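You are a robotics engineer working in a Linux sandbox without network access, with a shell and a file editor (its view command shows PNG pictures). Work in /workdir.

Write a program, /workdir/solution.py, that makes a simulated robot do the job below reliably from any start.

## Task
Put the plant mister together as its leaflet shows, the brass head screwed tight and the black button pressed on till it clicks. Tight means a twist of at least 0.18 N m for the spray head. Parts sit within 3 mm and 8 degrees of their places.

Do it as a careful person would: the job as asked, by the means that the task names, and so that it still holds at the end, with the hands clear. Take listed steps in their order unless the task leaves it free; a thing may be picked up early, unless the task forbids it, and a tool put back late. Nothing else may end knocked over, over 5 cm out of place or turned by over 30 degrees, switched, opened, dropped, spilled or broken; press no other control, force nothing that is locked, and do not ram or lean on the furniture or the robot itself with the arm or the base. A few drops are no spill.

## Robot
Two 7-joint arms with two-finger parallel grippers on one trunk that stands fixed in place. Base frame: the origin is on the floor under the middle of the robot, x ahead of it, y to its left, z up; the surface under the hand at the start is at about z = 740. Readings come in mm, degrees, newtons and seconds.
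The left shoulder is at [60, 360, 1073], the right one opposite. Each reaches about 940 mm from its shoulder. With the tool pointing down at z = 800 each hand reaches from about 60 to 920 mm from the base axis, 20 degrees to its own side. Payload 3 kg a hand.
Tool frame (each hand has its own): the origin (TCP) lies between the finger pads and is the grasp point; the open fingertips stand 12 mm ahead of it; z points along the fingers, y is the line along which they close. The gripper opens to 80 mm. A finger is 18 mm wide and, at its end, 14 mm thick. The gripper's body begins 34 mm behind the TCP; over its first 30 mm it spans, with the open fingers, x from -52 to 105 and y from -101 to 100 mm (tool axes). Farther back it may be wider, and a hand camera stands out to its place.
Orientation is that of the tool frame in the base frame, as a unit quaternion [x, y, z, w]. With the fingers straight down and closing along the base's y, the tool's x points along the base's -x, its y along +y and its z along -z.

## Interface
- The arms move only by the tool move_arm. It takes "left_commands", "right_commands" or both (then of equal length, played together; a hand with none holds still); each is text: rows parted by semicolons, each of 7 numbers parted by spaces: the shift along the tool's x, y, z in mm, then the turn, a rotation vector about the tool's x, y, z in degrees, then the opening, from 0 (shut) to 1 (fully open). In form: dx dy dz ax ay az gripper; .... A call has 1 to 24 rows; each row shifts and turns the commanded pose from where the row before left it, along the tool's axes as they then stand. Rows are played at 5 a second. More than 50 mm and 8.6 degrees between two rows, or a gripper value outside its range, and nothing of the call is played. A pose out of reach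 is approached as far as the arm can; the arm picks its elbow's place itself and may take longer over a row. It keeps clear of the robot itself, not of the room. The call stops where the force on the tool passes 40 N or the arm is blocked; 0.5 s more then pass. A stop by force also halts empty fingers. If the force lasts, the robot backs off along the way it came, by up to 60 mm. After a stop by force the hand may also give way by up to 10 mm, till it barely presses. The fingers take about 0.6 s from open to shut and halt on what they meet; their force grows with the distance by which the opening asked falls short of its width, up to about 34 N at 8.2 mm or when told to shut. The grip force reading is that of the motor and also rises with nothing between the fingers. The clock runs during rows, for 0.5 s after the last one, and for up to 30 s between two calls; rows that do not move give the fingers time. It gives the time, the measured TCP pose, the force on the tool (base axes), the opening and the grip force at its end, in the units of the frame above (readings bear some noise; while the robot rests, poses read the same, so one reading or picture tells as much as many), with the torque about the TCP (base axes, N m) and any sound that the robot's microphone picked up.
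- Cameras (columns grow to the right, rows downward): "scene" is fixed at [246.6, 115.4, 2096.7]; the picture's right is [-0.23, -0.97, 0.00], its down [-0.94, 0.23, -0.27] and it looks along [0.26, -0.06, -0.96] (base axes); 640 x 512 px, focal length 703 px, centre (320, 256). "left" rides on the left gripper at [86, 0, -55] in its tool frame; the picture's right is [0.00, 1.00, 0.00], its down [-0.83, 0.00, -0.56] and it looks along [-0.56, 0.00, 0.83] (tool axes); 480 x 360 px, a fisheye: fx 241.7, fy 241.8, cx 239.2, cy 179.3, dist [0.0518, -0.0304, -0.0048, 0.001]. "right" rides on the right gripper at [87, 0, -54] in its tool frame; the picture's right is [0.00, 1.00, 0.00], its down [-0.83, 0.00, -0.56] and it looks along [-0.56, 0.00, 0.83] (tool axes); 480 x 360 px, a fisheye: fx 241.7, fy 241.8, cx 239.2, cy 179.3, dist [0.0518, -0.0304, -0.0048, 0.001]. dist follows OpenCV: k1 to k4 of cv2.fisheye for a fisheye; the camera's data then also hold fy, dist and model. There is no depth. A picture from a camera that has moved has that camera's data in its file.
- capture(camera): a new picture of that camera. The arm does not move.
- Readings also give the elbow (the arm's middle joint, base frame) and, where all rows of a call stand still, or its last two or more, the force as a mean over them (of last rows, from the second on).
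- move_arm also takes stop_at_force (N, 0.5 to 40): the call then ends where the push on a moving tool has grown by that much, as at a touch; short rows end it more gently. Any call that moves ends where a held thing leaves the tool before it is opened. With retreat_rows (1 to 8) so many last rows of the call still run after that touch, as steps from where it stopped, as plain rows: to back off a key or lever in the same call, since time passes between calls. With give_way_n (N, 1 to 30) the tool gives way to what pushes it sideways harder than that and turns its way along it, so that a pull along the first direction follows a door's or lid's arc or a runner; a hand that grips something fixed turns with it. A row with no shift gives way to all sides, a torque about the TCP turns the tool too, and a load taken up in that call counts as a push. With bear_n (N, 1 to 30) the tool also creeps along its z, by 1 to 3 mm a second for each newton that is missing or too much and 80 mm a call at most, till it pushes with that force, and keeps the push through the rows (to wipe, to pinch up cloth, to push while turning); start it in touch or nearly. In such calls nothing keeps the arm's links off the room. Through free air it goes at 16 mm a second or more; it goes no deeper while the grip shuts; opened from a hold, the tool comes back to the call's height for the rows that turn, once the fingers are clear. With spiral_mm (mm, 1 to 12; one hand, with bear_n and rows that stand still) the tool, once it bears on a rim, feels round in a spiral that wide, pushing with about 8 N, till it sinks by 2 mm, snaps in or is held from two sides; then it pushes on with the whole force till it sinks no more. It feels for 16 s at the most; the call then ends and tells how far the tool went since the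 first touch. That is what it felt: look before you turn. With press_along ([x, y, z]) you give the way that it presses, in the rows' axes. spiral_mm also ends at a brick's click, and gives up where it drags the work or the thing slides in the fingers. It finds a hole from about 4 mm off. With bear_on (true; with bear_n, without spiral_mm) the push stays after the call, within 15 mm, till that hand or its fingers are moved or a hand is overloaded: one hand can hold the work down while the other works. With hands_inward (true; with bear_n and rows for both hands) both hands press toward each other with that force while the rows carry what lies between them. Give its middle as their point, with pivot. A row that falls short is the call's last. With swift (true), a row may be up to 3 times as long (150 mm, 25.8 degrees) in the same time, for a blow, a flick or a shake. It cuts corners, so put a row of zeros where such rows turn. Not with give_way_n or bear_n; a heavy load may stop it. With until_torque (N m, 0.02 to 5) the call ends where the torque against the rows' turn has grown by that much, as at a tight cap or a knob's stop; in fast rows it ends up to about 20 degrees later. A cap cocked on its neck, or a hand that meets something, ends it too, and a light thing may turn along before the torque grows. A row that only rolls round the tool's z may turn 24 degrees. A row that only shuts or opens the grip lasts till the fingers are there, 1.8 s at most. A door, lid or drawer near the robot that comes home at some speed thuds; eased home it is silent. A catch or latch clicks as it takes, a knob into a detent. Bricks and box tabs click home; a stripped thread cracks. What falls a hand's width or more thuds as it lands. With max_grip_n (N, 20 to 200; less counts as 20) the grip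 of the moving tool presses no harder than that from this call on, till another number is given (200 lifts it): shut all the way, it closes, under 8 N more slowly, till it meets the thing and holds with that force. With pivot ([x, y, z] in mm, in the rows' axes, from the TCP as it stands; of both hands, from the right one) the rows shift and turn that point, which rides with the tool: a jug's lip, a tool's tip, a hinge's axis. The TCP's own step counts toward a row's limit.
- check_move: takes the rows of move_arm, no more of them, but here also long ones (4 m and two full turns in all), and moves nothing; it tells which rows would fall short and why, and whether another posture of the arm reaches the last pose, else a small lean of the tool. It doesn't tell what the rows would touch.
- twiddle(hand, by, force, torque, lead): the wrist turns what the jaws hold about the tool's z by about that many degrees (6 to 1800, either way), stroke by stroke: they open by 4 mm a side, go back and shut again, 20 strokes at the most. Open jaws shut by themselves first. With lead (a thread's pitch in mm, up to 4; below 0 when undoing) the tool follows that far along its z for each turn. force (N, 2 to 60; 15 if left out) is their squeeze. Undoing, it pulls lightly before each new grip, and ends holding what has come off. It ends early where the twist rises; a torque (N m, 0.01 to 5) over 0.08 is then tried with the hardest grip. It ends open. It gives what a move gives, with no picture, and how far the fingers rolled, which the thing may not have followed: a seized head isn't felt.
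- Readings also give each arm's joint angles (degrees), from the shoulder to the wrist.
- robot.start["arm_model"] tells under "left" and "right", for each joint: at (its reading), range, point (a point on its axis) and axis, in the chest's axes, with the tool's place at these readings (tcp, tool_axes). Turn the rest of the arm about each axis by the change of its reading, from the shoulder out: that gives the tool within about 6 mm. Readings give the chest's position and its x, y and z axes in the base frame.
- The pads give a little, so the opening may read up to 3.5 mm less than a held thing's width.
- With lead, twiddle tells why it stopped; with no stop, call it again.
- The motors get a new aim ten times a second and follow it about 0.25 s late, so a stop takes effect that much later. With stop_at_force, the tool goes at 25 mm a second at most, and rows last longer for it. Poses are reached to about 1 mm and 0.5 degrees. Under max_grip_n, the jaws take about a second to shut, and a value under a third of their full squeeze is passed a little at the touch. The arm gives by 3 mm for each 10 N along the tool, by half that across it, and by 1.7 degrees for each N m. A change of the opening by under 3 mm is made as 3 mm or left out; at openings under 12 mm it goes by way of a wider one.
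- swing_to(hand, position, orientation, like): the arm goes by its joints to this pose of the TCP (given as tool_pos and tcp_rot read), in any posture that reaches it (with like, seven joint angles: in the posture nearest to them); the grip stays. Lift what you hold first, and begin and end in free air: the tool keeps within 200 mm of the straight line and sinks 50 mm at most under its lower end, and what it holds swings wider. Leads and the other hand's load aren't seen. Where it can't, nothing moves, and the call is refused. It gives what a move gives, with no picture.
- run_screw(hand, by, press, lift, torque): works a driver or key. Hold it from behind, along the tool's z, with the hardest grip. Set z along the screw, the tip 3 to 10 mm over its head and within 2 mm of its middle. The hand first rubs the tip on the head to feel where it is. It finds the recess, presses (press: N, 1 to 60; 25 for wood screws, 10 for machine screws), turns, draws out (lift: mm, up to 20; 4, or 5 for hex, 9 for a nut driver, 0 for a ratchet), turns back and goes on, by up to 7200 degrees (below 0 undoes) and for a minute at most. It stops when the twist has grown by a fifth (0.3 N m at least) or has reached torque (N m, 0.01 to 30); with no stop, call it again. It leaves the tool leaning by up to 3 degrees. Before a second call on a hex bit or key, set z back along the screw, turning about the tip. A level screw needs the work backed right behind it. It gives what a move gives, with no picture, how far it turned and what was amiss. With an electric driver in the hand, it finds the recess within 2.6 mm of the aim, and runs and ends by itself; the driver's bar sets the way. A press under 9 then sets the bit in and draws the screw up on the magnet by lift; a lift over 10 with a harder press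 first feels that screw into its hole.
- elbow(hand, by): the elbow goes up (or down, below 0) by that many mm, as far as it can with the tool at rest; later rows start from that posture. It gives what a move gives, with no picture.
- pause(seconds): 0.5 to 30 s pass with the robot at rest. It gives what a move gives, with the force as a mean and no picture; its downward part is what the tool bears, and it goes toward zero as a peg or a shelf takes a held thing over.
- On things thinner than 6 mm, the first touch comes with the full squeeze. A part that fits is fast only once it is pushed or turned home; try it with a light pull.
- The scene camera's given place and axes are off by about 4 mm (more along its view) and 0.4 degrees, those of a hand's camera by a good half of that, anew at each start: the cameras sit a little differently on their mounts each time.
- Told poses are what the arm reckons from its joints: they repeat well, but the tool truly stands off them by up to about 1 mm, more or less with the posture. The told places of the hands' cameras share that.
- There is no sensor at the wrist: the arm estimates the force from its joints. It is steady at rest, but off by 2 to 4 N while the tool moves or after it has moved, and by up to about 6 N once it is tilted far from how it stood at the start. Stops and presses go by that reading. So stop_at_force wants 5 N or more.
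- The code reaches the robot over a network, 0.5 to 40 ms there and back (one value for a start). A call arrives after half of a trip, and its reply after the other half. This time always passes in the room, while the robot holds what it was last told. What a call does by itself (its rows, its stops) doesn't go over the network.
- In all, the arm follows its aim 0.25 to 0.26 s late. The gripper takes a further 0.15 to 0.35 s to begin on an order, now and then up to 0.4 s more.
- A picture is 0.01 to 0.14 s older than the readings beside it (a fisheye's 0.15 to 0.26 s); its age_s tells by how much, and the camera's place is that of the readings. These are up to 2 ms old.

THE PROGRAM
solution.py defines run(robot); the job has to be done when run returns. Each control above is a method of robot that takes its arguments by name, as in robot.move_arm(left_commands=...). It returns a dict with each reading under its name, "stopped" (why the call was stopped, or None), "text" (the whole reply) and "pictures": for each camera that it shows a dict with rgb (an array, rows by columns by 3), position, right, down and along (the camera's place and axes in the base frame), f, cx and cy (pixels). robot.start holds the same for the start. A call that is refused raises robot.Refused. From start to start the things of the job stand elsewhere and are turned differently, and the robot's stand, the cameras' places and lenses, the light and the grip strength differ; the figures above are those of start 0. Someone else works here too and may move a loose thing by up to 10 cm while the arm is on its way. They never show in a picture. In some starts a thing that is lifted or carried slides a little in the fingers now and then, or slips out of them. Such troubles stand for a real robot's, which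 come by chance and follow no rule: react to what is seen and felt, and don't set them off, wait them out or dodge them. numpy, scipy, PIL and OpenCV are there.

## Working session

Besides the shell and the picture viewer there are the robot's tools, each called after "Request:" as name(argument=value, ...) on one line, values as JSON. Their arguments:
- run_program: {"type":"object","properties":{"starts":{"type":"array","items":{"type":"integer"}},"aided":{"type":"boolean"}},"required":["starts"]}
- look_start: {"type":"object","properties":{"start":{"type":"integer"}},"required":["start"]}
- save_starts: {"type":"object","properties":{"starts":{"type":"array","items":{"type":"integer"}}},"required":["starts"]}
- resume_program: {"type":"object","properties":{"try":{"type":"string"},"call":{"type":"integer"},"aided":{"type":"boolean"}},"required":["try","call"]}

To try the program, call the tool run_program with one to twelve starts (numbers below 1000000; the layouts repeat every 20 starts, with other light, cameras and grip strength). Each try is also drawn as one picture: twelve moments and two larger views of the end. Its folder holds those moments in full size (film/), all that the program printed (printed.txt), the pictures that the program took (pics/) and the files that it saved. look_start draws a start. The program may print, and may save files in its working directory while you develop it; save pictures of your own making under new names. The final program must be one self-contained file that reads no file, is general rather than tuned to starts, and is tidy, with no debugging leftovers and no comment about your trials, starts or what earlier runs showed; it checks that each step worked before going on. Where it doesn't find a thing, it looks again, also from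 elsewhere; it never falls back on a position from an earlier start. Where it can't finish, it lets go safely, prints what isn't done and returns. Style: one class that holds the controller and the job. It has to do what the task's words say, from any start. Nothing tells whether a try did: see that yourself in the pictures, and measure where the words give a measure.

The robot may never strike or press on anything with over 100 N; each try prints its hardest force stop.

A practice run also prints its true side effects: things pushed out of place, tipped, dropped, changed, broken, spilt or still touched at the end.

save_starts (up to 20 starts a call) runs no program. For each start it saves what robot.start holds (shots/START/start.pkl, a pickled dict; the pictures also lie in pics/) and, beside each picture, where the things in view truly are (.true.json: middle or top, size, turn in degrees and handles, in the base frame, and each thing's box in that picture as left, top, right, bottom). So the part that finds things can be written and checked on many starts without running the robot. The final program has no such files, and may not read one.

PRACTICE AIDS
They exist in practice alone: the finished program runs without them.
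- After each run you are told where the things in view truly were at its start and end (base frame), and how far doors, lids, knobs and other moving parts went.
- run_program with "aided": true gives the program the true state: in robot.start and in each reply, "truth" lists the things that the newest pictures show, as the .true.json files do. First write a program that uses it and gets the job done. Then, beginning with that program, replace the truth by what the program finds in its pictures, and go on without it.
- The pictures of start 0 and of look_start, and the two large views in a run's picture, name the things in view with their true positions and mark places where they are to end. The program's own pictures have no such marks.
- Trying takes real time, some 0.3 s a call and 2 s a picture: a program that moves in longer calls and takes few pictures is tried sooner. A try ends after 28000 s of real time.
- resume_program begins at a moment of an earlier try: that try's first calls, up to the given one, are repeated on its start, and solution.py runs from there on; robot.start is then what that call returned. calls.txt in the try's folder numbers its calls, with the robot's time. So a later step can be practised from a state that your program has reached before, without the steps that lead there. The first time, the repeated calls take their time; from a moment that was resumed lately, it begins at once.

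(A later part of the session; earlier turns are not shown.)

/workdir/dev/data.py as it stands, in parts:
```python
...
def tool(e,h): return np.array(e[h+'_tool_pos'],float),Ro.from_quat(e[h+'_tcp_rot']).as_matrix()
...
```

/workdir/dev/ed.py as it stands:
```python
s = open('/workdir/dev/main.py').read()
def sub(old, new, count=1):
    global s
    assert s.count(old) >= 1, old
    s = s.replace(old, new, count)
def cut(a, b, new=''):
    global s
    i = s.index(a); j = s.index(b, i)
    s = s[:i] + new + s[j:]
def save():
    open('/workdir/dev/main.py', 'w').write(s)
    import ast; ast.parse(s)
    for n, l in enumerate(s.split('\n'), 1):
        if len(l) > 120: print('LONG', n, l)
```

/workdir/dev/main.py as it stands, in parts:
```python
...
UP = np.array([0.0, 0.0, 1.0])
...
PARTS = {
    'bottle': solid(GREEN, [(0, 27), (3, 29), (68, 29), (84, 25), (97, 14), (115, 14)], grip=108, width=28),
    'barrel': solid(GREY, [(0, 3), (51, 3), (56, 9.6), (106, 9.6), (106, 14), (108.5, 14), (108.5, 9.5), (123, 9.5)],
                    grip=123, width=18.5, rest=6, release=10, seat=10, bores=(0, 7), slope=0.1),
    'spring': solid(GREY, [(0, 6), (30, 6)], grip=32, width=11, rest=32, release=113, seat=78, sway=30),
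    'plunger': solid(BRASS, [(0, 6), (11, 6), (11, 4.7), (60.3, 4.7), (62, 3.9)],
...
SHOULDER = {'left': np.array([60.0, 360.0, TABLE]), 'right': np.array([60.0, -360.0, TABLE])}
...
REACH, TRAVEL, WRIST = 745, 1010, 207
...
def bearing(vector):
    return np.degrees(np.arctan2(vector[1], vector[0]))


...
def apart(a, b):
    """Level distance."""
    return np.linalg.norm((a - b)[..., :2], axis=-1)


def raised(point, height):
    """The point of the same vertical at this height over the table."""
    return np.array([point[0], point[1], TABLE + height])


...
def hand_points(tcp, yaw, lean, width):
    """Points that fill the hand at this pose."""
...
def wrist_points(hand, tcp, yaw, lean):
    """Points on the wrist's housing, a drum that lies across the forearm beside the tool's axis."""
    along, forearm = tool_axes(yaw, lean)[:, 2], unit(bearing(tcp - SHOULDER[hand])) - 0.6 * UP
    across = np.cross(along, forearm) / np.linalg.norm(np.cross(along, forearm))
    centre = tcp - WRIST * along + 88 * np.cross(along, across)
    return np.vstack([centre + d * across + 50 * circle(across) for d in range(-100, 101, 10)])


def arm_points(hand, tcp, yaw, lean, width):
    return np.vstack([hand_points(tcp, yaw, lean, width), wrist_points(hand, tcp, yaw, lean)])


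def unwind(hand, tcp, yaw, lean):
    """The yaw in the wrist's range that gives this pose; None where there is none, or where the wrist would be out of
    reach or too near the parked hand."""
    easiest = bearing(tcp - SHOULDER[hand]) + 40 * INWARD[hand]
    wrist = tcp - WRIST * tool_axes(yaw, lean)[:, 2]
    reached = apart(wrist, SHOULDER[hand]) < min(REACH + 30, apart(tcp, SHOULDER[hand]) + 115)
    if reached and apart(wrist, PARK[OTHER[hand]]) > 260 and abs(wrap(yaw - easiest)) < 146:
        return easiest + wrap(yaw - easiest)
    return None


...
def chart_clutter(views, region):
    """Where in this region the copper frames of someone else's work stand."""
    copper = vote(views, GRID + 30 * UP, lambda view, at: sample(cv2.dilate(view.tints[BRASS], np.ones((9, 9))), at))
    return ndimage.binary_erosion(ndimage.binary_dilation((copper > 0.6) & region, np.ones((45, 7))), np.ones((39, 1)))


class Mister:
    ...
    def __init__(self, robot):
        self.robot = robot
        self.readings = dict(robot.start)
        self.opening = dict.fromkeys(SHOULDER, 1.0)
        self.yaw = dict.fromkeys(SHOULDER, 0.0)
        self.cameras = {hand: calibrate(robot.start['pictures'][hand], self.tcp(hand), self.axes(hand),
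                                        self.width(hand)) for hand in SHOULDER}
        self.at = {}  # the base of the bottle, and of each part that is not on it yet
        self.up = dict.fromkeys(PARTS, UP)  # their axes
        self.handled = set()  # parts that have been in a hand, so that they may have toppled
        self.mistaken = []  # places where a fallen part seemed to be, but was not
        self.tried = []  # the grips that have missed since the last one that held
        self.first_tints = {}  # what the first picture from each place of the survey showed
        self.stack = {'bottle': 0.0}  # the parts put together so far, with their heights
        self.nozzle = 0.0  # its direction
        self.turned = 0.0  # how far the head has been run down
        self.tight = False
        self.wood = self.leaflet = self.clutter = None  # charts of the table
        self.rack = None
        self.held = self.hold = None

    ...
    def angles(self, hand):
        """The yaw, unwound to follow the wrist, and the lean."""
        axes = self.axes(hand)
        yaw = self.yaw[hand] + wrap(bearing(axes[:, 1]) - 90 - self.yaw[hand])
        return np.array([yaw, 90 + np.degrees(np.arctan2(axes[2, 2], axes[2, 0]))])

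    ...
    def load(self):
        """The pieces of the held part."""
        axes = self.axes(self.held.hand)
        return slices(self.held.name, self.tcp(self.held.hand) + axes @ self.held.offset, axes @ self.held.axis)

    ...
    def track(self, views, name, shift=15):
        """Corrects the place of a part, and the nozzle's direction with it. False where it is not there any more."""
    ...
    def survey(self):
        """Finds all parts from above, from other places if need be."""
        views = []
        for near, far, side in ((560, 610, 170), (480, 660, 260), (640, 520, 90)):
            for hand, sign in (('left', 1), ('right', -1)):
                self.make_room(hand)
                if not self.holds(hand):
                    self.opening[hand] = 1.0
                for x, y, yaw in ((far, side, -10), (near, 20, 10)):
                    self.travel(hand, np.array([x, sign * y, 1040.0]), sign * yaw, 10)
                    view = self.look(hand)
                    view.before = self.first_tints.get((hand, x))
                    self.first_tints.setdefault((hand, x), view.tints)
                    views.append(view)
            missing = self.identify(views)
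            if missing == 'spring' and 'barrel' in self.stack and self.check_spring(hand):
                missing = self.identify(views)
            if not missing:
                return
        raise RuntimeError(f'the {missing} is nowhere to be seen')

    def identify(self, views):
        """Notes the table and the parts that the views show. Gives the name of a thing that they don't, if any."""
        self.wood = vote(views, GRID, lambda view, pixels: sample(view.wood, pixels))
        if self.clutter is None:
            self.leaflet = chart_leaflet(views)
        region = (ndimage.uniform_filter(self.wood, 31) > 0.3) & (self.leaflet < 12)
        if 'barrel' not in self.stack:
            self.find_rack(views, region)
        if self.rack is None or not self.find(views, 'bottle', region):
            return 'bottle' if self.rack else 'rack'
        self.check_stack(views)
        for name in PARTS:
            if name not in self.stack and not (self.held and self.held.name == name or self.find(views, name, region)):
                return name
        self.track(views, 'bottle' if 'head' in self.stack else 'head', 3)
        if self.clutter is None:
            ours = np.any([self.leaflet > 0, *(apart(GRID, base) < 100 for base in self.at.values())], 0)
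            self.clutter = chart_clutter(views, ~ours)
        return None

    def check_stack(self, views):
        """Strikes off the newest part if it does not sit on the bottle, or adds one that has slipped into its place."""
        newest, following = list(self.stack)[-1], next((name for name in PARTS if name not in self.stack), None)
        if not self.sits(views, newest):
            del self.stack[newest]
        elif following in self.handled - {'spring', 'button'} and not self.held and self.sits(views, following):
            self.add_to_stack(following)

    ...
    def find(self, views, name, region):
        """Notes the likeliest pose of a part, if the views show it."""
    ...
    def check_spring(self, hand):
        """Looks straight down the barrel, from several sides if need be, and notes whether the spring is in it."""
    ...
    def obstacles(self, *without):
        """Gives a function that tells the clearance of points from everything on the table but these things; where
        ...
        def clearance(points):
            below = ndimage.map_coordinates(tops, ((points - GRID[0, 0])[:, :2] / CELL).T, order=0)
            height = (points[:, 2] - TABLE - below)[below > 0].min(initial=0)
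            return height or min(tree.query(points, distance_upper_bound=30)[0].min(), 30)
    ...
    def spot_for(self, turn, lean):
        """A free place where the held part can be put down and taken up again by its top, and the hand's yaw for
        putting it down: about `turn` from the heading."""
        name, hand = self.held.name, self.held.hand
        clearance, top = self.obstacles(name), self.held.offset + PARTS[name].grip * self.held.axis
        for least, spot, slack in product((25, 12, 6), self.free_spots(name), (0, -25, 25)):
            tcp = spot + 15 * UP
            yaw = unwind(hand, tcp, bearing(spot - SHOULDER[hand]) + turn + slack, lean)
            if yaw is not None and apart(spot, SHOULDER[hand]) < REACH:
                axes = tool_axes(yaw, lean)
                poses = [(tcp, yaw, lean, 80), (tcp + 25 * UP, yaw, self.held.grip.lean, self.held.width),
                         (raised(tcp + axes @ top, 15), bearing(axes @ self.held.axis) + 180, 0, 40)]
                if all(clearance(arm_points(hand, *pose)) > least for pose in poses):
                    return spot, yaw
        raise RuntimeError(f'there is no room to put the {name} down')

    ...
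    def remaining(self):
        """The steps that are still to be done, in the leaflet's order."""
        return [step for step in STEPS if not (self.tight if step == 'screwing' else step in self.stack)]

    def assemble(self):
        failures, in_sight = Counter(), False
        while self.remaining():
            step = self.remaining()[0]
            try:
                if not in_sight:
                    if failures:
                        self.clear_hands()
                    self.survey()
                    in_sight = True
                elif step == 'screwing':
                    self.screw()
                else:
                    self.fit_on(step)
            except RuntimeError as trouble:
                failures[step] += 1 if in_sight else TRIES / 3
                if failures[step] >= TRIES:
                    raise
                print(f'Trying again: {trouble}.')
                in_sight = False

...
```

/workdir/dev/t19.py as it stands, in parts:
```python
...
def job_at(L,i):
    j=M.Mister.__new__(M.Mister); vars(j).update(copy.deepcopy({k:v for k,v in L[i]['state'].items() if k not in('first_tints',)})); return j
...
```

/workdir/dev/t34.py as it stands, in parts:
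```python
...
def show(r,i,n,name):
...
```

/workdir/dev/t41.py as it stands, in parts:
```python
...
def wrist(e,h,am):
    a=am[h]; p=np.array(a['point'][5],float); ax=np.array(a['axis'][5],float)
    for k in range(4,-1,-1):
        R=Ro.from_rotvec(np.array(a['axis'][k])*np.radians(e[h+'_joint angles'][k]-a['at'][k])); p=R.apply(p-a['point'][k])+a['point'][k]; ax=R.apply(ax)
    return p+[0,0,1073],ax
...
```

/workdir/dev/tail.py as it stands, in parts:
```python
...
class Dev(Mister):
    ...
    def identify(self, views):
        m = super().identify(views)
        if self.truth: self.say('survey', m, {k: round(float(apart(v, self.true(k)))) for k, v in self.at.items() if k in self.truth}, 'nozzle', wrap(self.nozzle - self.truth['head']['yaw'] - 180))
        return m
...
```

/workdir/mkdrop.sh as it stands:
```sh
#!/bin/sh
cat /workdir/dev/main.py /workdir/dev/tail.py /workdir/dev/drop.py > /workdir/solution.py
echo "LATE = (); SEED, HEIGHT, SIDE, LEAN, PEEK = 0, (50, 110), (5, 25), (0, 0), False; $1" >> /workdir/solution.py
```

```bash
cd /workdir; cat dev/lg.py; for s in 7 2 4; do echo == $s; grep -E "find|grip|pick" runs/054_start$s/dev.txt | cut -c1-170; done; cd dev; python3 - <<'E'
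from t19 import *
from t41 import wrist, am
for s in (7,2):
    L=load(f'/workdir/runs/054_start{s}')
    for i,e in enumerate(L):
        if (e['stopped'] and 'blocked' in e['stopped']) or 'short by' in (e['text'] or '') or 'leant' in (e['text'] or ''):
            h='right'; t,R=tool(e,h); j=job_at(L,i); j.readings=e
            w,ax=wrist(e,h,am)
            print(s,i,e['tag'],t,j.angles(h).round(),'wrist',w.round(),ax.round(2),'model',M.wrist_points(h,t,*j.angles(h)).mean(0).round(),e['right_elbow'],e['right_joint angles'],[l[:200] for l in e['text'].split('\n') if 'short' in l or 'leant' in l])
E
```

```text
import pickle,sys,numpy as np
from scipy.spatial.transform import Rotation as Ro
L=pickle.load(open('/workdir/runs/'+sys.argv[1]+'/log.pkl','rb'))
a,b=int(sys.argv[2]),int(sys.argv[3]); parts=sys.argv[4].split(',') if len(sys.argv)>4 else []
for e in L[a:b]:
    if e['kind']=='pause': continue
    tag=e['tag'].split('/'); s=f"{e['n']} {'/'.join(tag[-3:])[-26:]}"
    for h in (sys.argv[5].split(',') if len(sys.argv)>5 else ('left','right')):
        R=Ro.from_quat(e[h+'_tcp_rot']).as_matrix(); yaw=np.degrees(np.arctan2(R[1,1],R[0,1]))-90
        s+=f" |{h[0]}{e[h+'_tool_pos']} y{yaw%360:.0f} w{e[h+'_width']} F{[round(v) for v in e[h+'_force']]} Mz{e[h+'_moment'][2]}"
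    for p in parts:
        t=e['truth'].get(p)
        if t: s+=f" {p[:2]}{[int(v) for v in t['centre']]}y{t['yaw']:.0f}t{t['tilt']}"
    print(s.replace(', ',','),(e['stopped'] or '')[:90],e['heard'] or '')
== 7
25 pick right bottle w 28.0 inhand err [-2.4  0.8 -0. ]
46 pick right barrel w 18.1 inhand err [-2.1  0.3  0. ]
70 pick right spring w 10.7 inhand err [-0.6  0.9  0. ]
98 pick right plunger w 8.6 inhand err [-0.9  0.3 -0. ]
143 pick right head w 37.0 inhand err [-0.7  1.  -0.1]
166 find head 4 True tilt 107 b -133 true 107 err [ 6.8 -7.7  3.1] at [ 556. -324.  754.]
180 find head 3 True tilt 107 b -134 true 107 err [ 7.7 -7.6  3.1] at [ 556. -324.  754.]
180 grip right head yaw 46 lean 0 upright None release 52 w 37 room 17
186 pick right head w 37.1 inhand err [-16.1  -0.  -37.7]
216 find head 4 True tilt 107 b -134 true 107 err [ 7.2 -7.9  3.1] at [ 661. -260.  754.]
230 find head 3 True tilt 107 b -132 true 107 err [ 7.7 -7.6  3.1] at [ 661. -260.  754.]
230 grip right head yaw 48 lean -30 upright None release 52 w 37 room 30
236 pick right head w 37.0 inhand err [-33.5   1.2 -24.1]
260 find head 3 True tilt 0 b 0 true 0 err [0.1 1.2 0.1] at [ 671. -255.  756.]
260 grip right head yaw 14 lean 0 upright 0 release None w 36 room 30
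266 pick right head w 36.5 inhand err [-0.4  0.9 -0.1]
288 pick right button w 23.8 inhand err [-1.5  1.   0. ]
== 2
25 pick right bottle w 28.4 inhand err [-0.3  0.1  0. ]
46 pick right barrel w 18.4 inhand err [ 0.3 -1.2  0. ]
70 pick right spring w 10.8 inhand err [ 0.3  0.1 -0. ]
95 pick right plunger w 9.1 inhand err [1.4 0.  0. ]
120 pick right head w 37.1 inhand err [ 0.9  0.1 -0.1]
142 find head 4 True tilt 0 b 0 true 180 err [-4.1  3.8  0.1] at [ 390. -321.  756.]
156 find head 3 True tilt 180 b 0 true 180 err [-3.5 11.3  0.1] at [ 390. -321.  756.]
156 grip right head yaw 44 lean -30 upright None release 52 w 37 room 30
180 find head 4 True tilt 180 b 0 true 180 err [-1.2 11.2  0.1] at [ 390. -321.  756.]
194 find head 3 True tilt 180 b 0 true 180 err [-3.5 11.4  0.1] at [ 390. -321.  756.]
194 grip right head yaw 57 lean -30 upright None release 52 w 37 room 30
216 find head 4 True tilt 180 b 0 true 180 err [-1.1 10.9  0.1] at [ 390. -321.  756.]
230 find head 3 True tilt 180 b 0 true 180 err [-3.4 11.5  0.1] at [ 390. -321.  756.]
230 grip right head yaw 147 lean -30 upright None release 52 w 37 room 30
235 pick right head w 37.4 inhand err [-16.9   0.7 -27.3]
260 find head 3 True tilt 107 b 10 true 107 err [-0.4 10.2  3.1] at [515.  30. 754.]
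260 grip right head yaw 190 lean -30 upright None release 52 w 37 room 23
265 pick right head w 37.2 inhand err [-31.7   0.9 -25.2]
289 find head 3 True tilt 0 b 0 true 0 err [-0.8 -0.7  0.1] at [496.  55. 756.]
289 grip right head yaw -56 lean 0 upright 0 release None w 36 room 30
295 pick right head w 36.3 inhand err [-0.7 -0.5 -0.1]
317 pick right button w 23.9 inhand err [ 1.5 -0.4  0. ]
== 4
25 pick left bottle w 28.6 inhand err [-1.1 -0.1  0. ]
45 pick left barrel w 18.2 inhand err [-0.4 -0.5 -0. ]
69 pick left spring w 10.8 inhand err [-0.7  0.4  0. ]
93 pick left plunger w 8.8 inhand err [-0.2  0.6 -0. ]
118 pick right head w 37.1 inhand err [-2.3 -0.  -0.1]
140 find head 4 True tilt 107 b 179 true 107 err [-2.7 10.7  3.1] at [ 616. -380.  754.]
154 find head 3 True tilt 107 b -168 true 107 err [-2.8 10.3  3.1] at [ 616. -380.  754.]
154 grip right head yaw -78 lean 0 upright None release 0 w 32 room 25
180 find head 4 True tilt 107 b -168 true 107 err [-3.3  9.9  3.1] at [ 628. -377.  754.]
194 find head 3 True tilt 107 b -167 true 107 err [-3.7 10.   3.1] at [ 628. -377.  754.]
194 grip right head yaw -77 lean -25 upright None release -25 w 32 room 30
218 find head 4 True tilt 107 b -173 true 107 err [-2.2 10.6  3.1] at [ 644. -375.  754.]
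232 find head 3 True tilt 107 b -171 true 107 err [-2.5 10.6  3.1] at [ 644. -375.  754.]
232 grip right head yaw 99 lean 25 upright None release 25 w 32 room 18
238 pick right head w 30.8 inhand err [ 14.6 -15.2 -30.3]
260 find head 3 True tilt 107 b -171 true 107 err [-2.4 10.9  3.1] at [ 657. -272.  754.]
260 grip right head yaw 9 lean -30 upright None release 52 w 37 room 30
265 pick right head w 37.1 inhand err [-32.5   0.1 -24.8]
289 find head 3 True tilt 0 b 0 true 0 err [0.9 0.4 0.1] at [ 661. -255.  756.]
289 grip right head yaw -10 lean 0 upright 0 release None w 36 room 30
295 pick right head w 36.4 inhand err [-0.8  0.4 -0.1]
320 pick left button w 23.8 inhand err [ 0.2 -0.1  0. ]
7 189 fit_on/fit_on/take/lay_out/set_down/move/glide [ 686.  -257.6  794.1] [89. 37.] wrist [ 619. -180.  995.] [-0.67  0.59 -0.45] model [ 609. -163.  983.] [320.1, -250.9, 1238.2] [25.6, 45.1, -9.6, 96.1, -34.5, 56.7, -46.8] ['the right forearm leant on something, up to 40 N']
7 190 clear_hands/set_down/carry/carry/move/glide [ 685.4 -257.8  793. ] [89. 37.] wrist [ 623. -180.  994.] [-0.66  0.61 -0.45] model [ 610. -164.  983.] [320.9, -252.0, 1236.0] [25.1, 45.6, -9.2, 95.2, -33.6, 58.0, -47.9] ['the right forearm leant on something, up to 10 N']
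7 191 clear_hands/set_down/carry/carry/move/glide [ 674.9 -259.9  792. ] [47.  0.] wrist [ 589. -275.  999.] [-0.18  0.98 -0.  ] model [ 589. -273.  999.] [313.8, -321.9, 1274.9] [8.1, 37.1, 1.2, 109.7, -1.6, 33.4, -36.5] ['the right forearm leant on something, up to 6 N']
2 159 fit_on/fit_on/take/pick/pick/move/glide [ 387.4 -308.8 1002.1] [ 44. -30.] wrist [ 253. -428. 1137.] [-0.64  0.77  0.04] model [ 231. -360. 1156.] [-81.9, -618.1, 1213.9] [46.4, -70.1, -64.5, 173.7, -60.0, 42.8, -5.2] ["right hand out of reach, approached as far as the arm can: row 1 (row 1: the arm would meet the robot's body; short by 29.0 mm and 0.0 degrees)"]
2 160 fit_on/fit_on/take/pick/pick/move/glide [ 386.4 -309.5 1001.4] [ 44. -30.] wrist [ 252. -429. 1136.] [-0.64  0.77  0.04] model [ 230. -360. 1155.] [-84.0, -619.1, 1210.0] [46.4, -70.8, -65.1, 173.8, -60.7, 43.4, -5.0] ["right hand out of reach, approached as far as the arm can: row 1 (row 1: the arm would meet the robot's body; short by 36.0 mm and 0.0 degrees)"]
2 197 fit_on/fit_on/take/pick/pick/move/glide [ 386.8 -309.3  961.1] [ 57. -30.] wrist [ 260. -432. 1101.] [-0.55  0.81  0.22] model [ 247. -374. 1125.] [-58.0, -605.0, 1254.9] [47.5, -59.8, -71.7, 173.7, -54.2, 33.5, -26.2] ["right hand out of reach, approached as far as the arm can: row 2 (row 2: the arm would meet the robot's body; short by 26.0 mm and 0.0 degrees)"]
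2 198 fit_on/fit_on/take/pick/pick/move/glide [ 386.7 -309.4  961.2] [ 57. -30.] wrist [ 260. -432. 1101.] [-0.54  0.81  0.22] model [ 247. -374. 1125.] [-57.9, -603.9, 1254.8] [47.5, -59.7, -71.6, 173.7, -54.1, 33.6, -26.2] ["right hand out of reach, approached as far as the arm can: row 1 (row 1: the arm would meet the robot's body; short by 35.0 mm and 0.0 degrees)"]
```

```bash
cd /workdir/dev; python3 - <<'E'
from t19 import *
from t41 import wrist, am
L=load('/workdir/runs/054_start7'); j=job_at(L,189); c=j.obstacles('head')
for i in range(186,192):
    e=L[i]; t,R=tool(e,'right'); j.readings=e; j.yaw=e['state']['yaw']; w,ax=wrist(e,'right',am); d=np.array([538,-160,912.])-w; s=d@ax
    print(i,t,j.angles('right').round(),round(s),round(np.linalg.norm(d-s*ax)))
t=np.array([686,-257.6,794.])
for lean in (0,13,26,37,45,52): print(lean, c(M.wrist_points('right',t,89,lean)), c(M.wrist_points('right',t-39*M.UP,89,lean)))
E
python3 t41.py 048 047 046 045 044 043 | cut -c1-120
```

```text
186 [ 570.5 -324.6  760.5] [46.  0.] 166 89
187 [ 570.5 -324.9  783.7] [46.  0.] 167 105
188 [ 680.7 -260.3  784.2] [89.  0.] 136 82
189 [ 686.  -257.6  794.1] [89. 37.] 103 57
190 [ 685.4 -257.8  793. ] [89. 37.] 104 59
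191 [ 674.9 -259.9  792. ] [47.  0.] 122 92
0 30 21.808115244120515
13 27.837193872084153 -5.492374329799418
26 16.655855130259642 -8.951458742350724
37 17.459913361831752 4.4432890070812645
45 21.789959935147333 15.537341467010211
52 29.618911067777578 23.015277194976395
043_start13 316 right 93 50 -49 [611.0, -92.0, 880.0] 
043_start18 231 left -83 73 -55 [500.0, -2.0, 881.0] 
044_start18 397 left -141 58 -54 [503.0, -1.0, 881.0] 
045_start13 333 right 87 71 -48 [616.0, -86.0, 881.0] 
046_start10 326 right 89 50 -45 [609.0, 30.0, 881.0] ght hand): the arm was blocked (forearm 
046_start13 170 right 130 40 -56 [610.0, -91.0, 881.0] 
046_start14 323 right 119 75 -14 [561.0, -25.0, 881.0] 
046_start2 330 right -70 60 -9 [511.0, -174.0, 881.0] 
048_start70 298 right 84 67 -9 [634.0, 25.0, 881.0] 
048_start71 285 right 99 84 -64 [558.0, -8.0, 881.0] 
048_start74 286 right 64 65 -63 [549.0, -32.0, 881.0] 
048_start80 271 left -124 50 -48 [603.0, -34.0, 881.0] 
048_start82 369 right -53 49 -49 [519.0, -167.0, 881.0] 
048_start9 283 right -84 78 -62 [597.0, -129.0, 881.0] 
```

```bash
cd /workdir/dev; python3 - <<'E'
from ed import *
sub('''    """The yaw in the wrist's range that gives this pose; None where there is none, or where the wrist would be out of
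    reach or too near the parked hand."""''','''    """The yaw in the wrist's range that gives this pose; None where there is none, or where the wrist would be out of
    reach, or too near the trunk or the parked hand."""''')
sub('''    reached = apart(wrist, SHOULDER[hand]) < min(REACH + 30''','''    reached = 290 < apart(wrist, SHOULDER[hand]) < min(REACH + 30''')
sub('''                poses = [(tcp, yaw, lean, 80), (tcp + 25 * UP, yaw, self.held.grip.lean, self.held.width),
                         (raised(tcp + axes @ top, 15), bearing(axes @ self.held.axis) + 180, 0, 40)]
                if all(clearance(arm_points(hand, *pose)) > least for pose in poses):
                    return spot, yaw
''','''                again = arm_points(hand, raised(tcp + axes @ top, 15), bearing(axes @ self.held.axis) + 180, 0, 40)
                wrists = [wrist_points(hand, tcp, yaw, way) for way in np.linspace(self.held.grip.lean, lean, 5)]
                if all(clearance(points) > least for points in (hand_points(tcp, yaw, lean, 80), again, *wrists)):
                    return spot, yaw
''')
sub('''        """Finds all parts from above, from other places if need be."""''','''        """Finds all parts from above, from other places if need be. A part that was seen before and is not needed yet
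        may stay hidden for now."""''')
sub('''            if missing == 'spring' and 'barrel' in self.stack and self.check_spring(hand):
                missing = self.identify(views)
            if not missing:
                return
        raise RuntimeError(f'the {missing} is nowhere to be seen')
''','''            if 'spring' in missing and 'barrel' in self.stack and self.check_spring(hand):
                missing = self.identify(views)
            if not missing:
                return
        if self.clutter is not None:
            self.handled |= set(missing) - {'bottle'}
        if self.clutter is None or missing[0] in ('bottle', *self.remaining()[:1]):
            raise RuntimeError(f'the {missing[0]} is nowhere to be seen')
''')
sub('''        """Notes the table and the parts that the views show. Gives the name of a thing that they don't, if any."""''',
    '''        """Notes the table and the parts that the views show. Gives the names of those that they don't."""''')
sub('''            return 'bottle' if self.rack else 'rack'
        self.check_stack(views)
        for name in PARTS:
            if name not in self.stack and not (self.held and self.held.name == name or self.find(views, name, region)):
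                return name
        self.track(views, 'bottle' if 'head' in self.stack else 'head', 3)
        if self.clutter is None:
''','''            return ['bottle' if self.rack else 'rack']
        self.check_stack(views)
        loose = [name for name in PARTS if name not in self.stack and not (self.held and self.held.name == name)]
        missing = [name for name in loose if not self.find(views, name, region)]
        if 'head' not in missing:
            self.track(views, 'bottle' if 'head' in self.stack else 'head', 3)
        if self.clutter is None and not missing:
''')
sub('''            self.clutter = chart_clutter(views, ~ours)
        return None
''','''            self.clutter = chart_clutter(views, ~ours)
        return missing
''')
sub('''        self.handled = set()  # parts that have been in a hand, so that they may have toppled''',
    '''        self.handled = set()  # parts that have been in a hand or out of sight, so that they may have toppled''')
sub('''        while self.remaining():
            step = self.remaining()[0]
''','''        while self.remaining() or not in_sight:
            step = next(iter(self.remaining()), None)
''')
save()
E
python3 t43.py '03[6-9]' '04[0-8]' 054; grep -n "self.at\[" main.py | grep -v "bottle'\]" | head -60
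```

```text
040_start80 138 head right lean -30>52 at [514. -28.] (500,80) y175 w3 (500,140) y179 w30 1.5s
043_start1 279 button right lean -30>52 at [ 678. -184.] (680,-180) y121 w-8 (680,-140) y150 w30 2.3s
043_start1 308 button right lean -30>52 at [ 676. -180.] (680,-180) y121 w-8 (680,-140) y150 w30 2.2s
043_start18 323 button right lean -30>52 at [ 594. -230.] (600,-220) y120 w14 (600,-200) y147 w30 1.0s
043_start18 352 button right lean -30>52 at [ 591. -223.] (600,-220) y120 w14 (600,-200) y147 w30 0.8s
046_start13 173 head right lean -30>52 at [ 842. -200.] (560,-260) y141 w30 (540,-240) y144 w30 0.9s
046_start13 214 head right lean -30>52 at [ 842. -200.] (560,-260) y141 w30 (540,-240) y144 w30 0.9s
046_start13 255 head right lean -30>52 at [ 605. -250.] (560,-260) y141 w30 (540,-240) y144 w30 0.7s
046_start13 303 head right lean -30>52 at [ 555. -256.] (560,-260) y141 w30 (540,-240) y144 w30 0.6s
046_start13 350 head right lean -30>52 at [ 555. -256.] (560,-260) y141 w30 (540,-240) y144 w30 0.6s
046_start13 400 head right lean -30>52 at [ 556. -256.] (560,-260) y141 w30 (540,-240) y144 w30 0.5s
054_start0 141 head right lean -15.0>52 at [693. -91.] (520,100) y150 w20 (500,100) y176 w30 4.5s
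054_start1 198 head left lean -30>52 at [682.  30.] (680,20) y-109 w-3 (700,20) y-133 w30 0.7s
054_start2 236 head right lean -30>52 at [ 387. -310.] (500,60) y124 w30 (500,60) y174 w30 0.8s
054_start2 266 head right lean -30>52 at [500.  37.] (500,60) y124 w30 (500,60) y174 w30 0.6s
054_start4 266 head right lean -30>52 at [ 670. -259.] (660,-260) y114 w26 (660,-260) y139 w30 0.6s
054_start6 142 head right lean -15.0>52 at [472. -74.] (700,-140) y149 w18 (700,-160) y147 w30 1.4s
054_start6 173 head right lean -15.0>52 at [ 685. -175.] (700,-160) y122 w-35 (700,-160) y147 w30 1.0s
054_start7 187 head right lean 0>52 at [ 574. -320.] (500,220) y133 w30 (700,-20) y133 w12 3.4s
054_start7 237 head right lean -30>52 at [ 679. -256.] (500,220) y133 w30 (700,-20) y133 w12 3.1s
39 19
572:        base, axis = self.at[name], self.up[name]
590:        return RACK_RIM if 3 < self.at[name][2] - TABLE < RACK_TOP - 2 and tilt(self.up[name]) < 45 else 0
594:        place = fit(views, self.pieces(name), self.at[name], (shift, shift, 0), self.floor(name))
597:        self.at[name] = place.base
683:        self.at[name], self.up[name] = base, axis
777:                nozzle = self.at[name] + NOZZLE_HEIGHT * self.up[name] + 4 * UP
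828:            shift[2] = max(shift[2], support + 1 - hand_points(0, 0, lean, 0)[:, 2].min() - self.at[name][2])
838:        heading, support = bearing(self.at[name] - SHOULDER[hand]), corners(self.pieces(name))[:, 2].min()
843:            tcp = self.at[name] + grip.shift
877:        bare |= apart(GRID, self.at[name]) < 60
883:        order = np.argsort(apart(spots, self.at[name]) / 5 - np.minimum(gaps, 140))
912:            self.travel(hand, raised(self.at[name] + grip.shift, TRAVEL - TABLE), grip.yaw, grip.lean)
915:            for height in (TRAVEL - TABLE, (self.at[name] + grip.shift)[2] - TABLE + 45):
916:                expected = self.at[name]
921:                if apart(self.at[name], expected) > 8 or abs(wrap(self.nozzle - nozzle)) > 8:
930:        tcp = self.at[name] + grip.shift
977:        self.at[name], self.up[name] = base, tool_axes(yaw, lean) @ self.held.axis
1211:            self.set_down(self.at[self.held.name], self.held.grip.yaw, self.held.grip.lean)
```

```bash
cd /workdir/dev; python3 - <<'E'
from ed import *
sub('''            self.handled |= set(missing) - {'bottle'}
        if self.clutter is None or missing[0] in ('bottle', *self.remaining()[:1]):
''','''            self.handled |= set(missing) - {'bottle'}
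            missing = [name for name in missing if name not in self.at or name in ('bottle', *self.remaining()[:1])]
        if missing:
''')
save()
E
cd ..; sed -i "s/self.say('survey', m,/self.say('survey', str(m),/" dev/tail.py; ./mkdrop.sh "DROPS=['head']; HEIGHT=(60,130); SIDE=(10,60); LEAN=(-25,25); SEED=11; PEEK=False"
```

```text
(no output)
```

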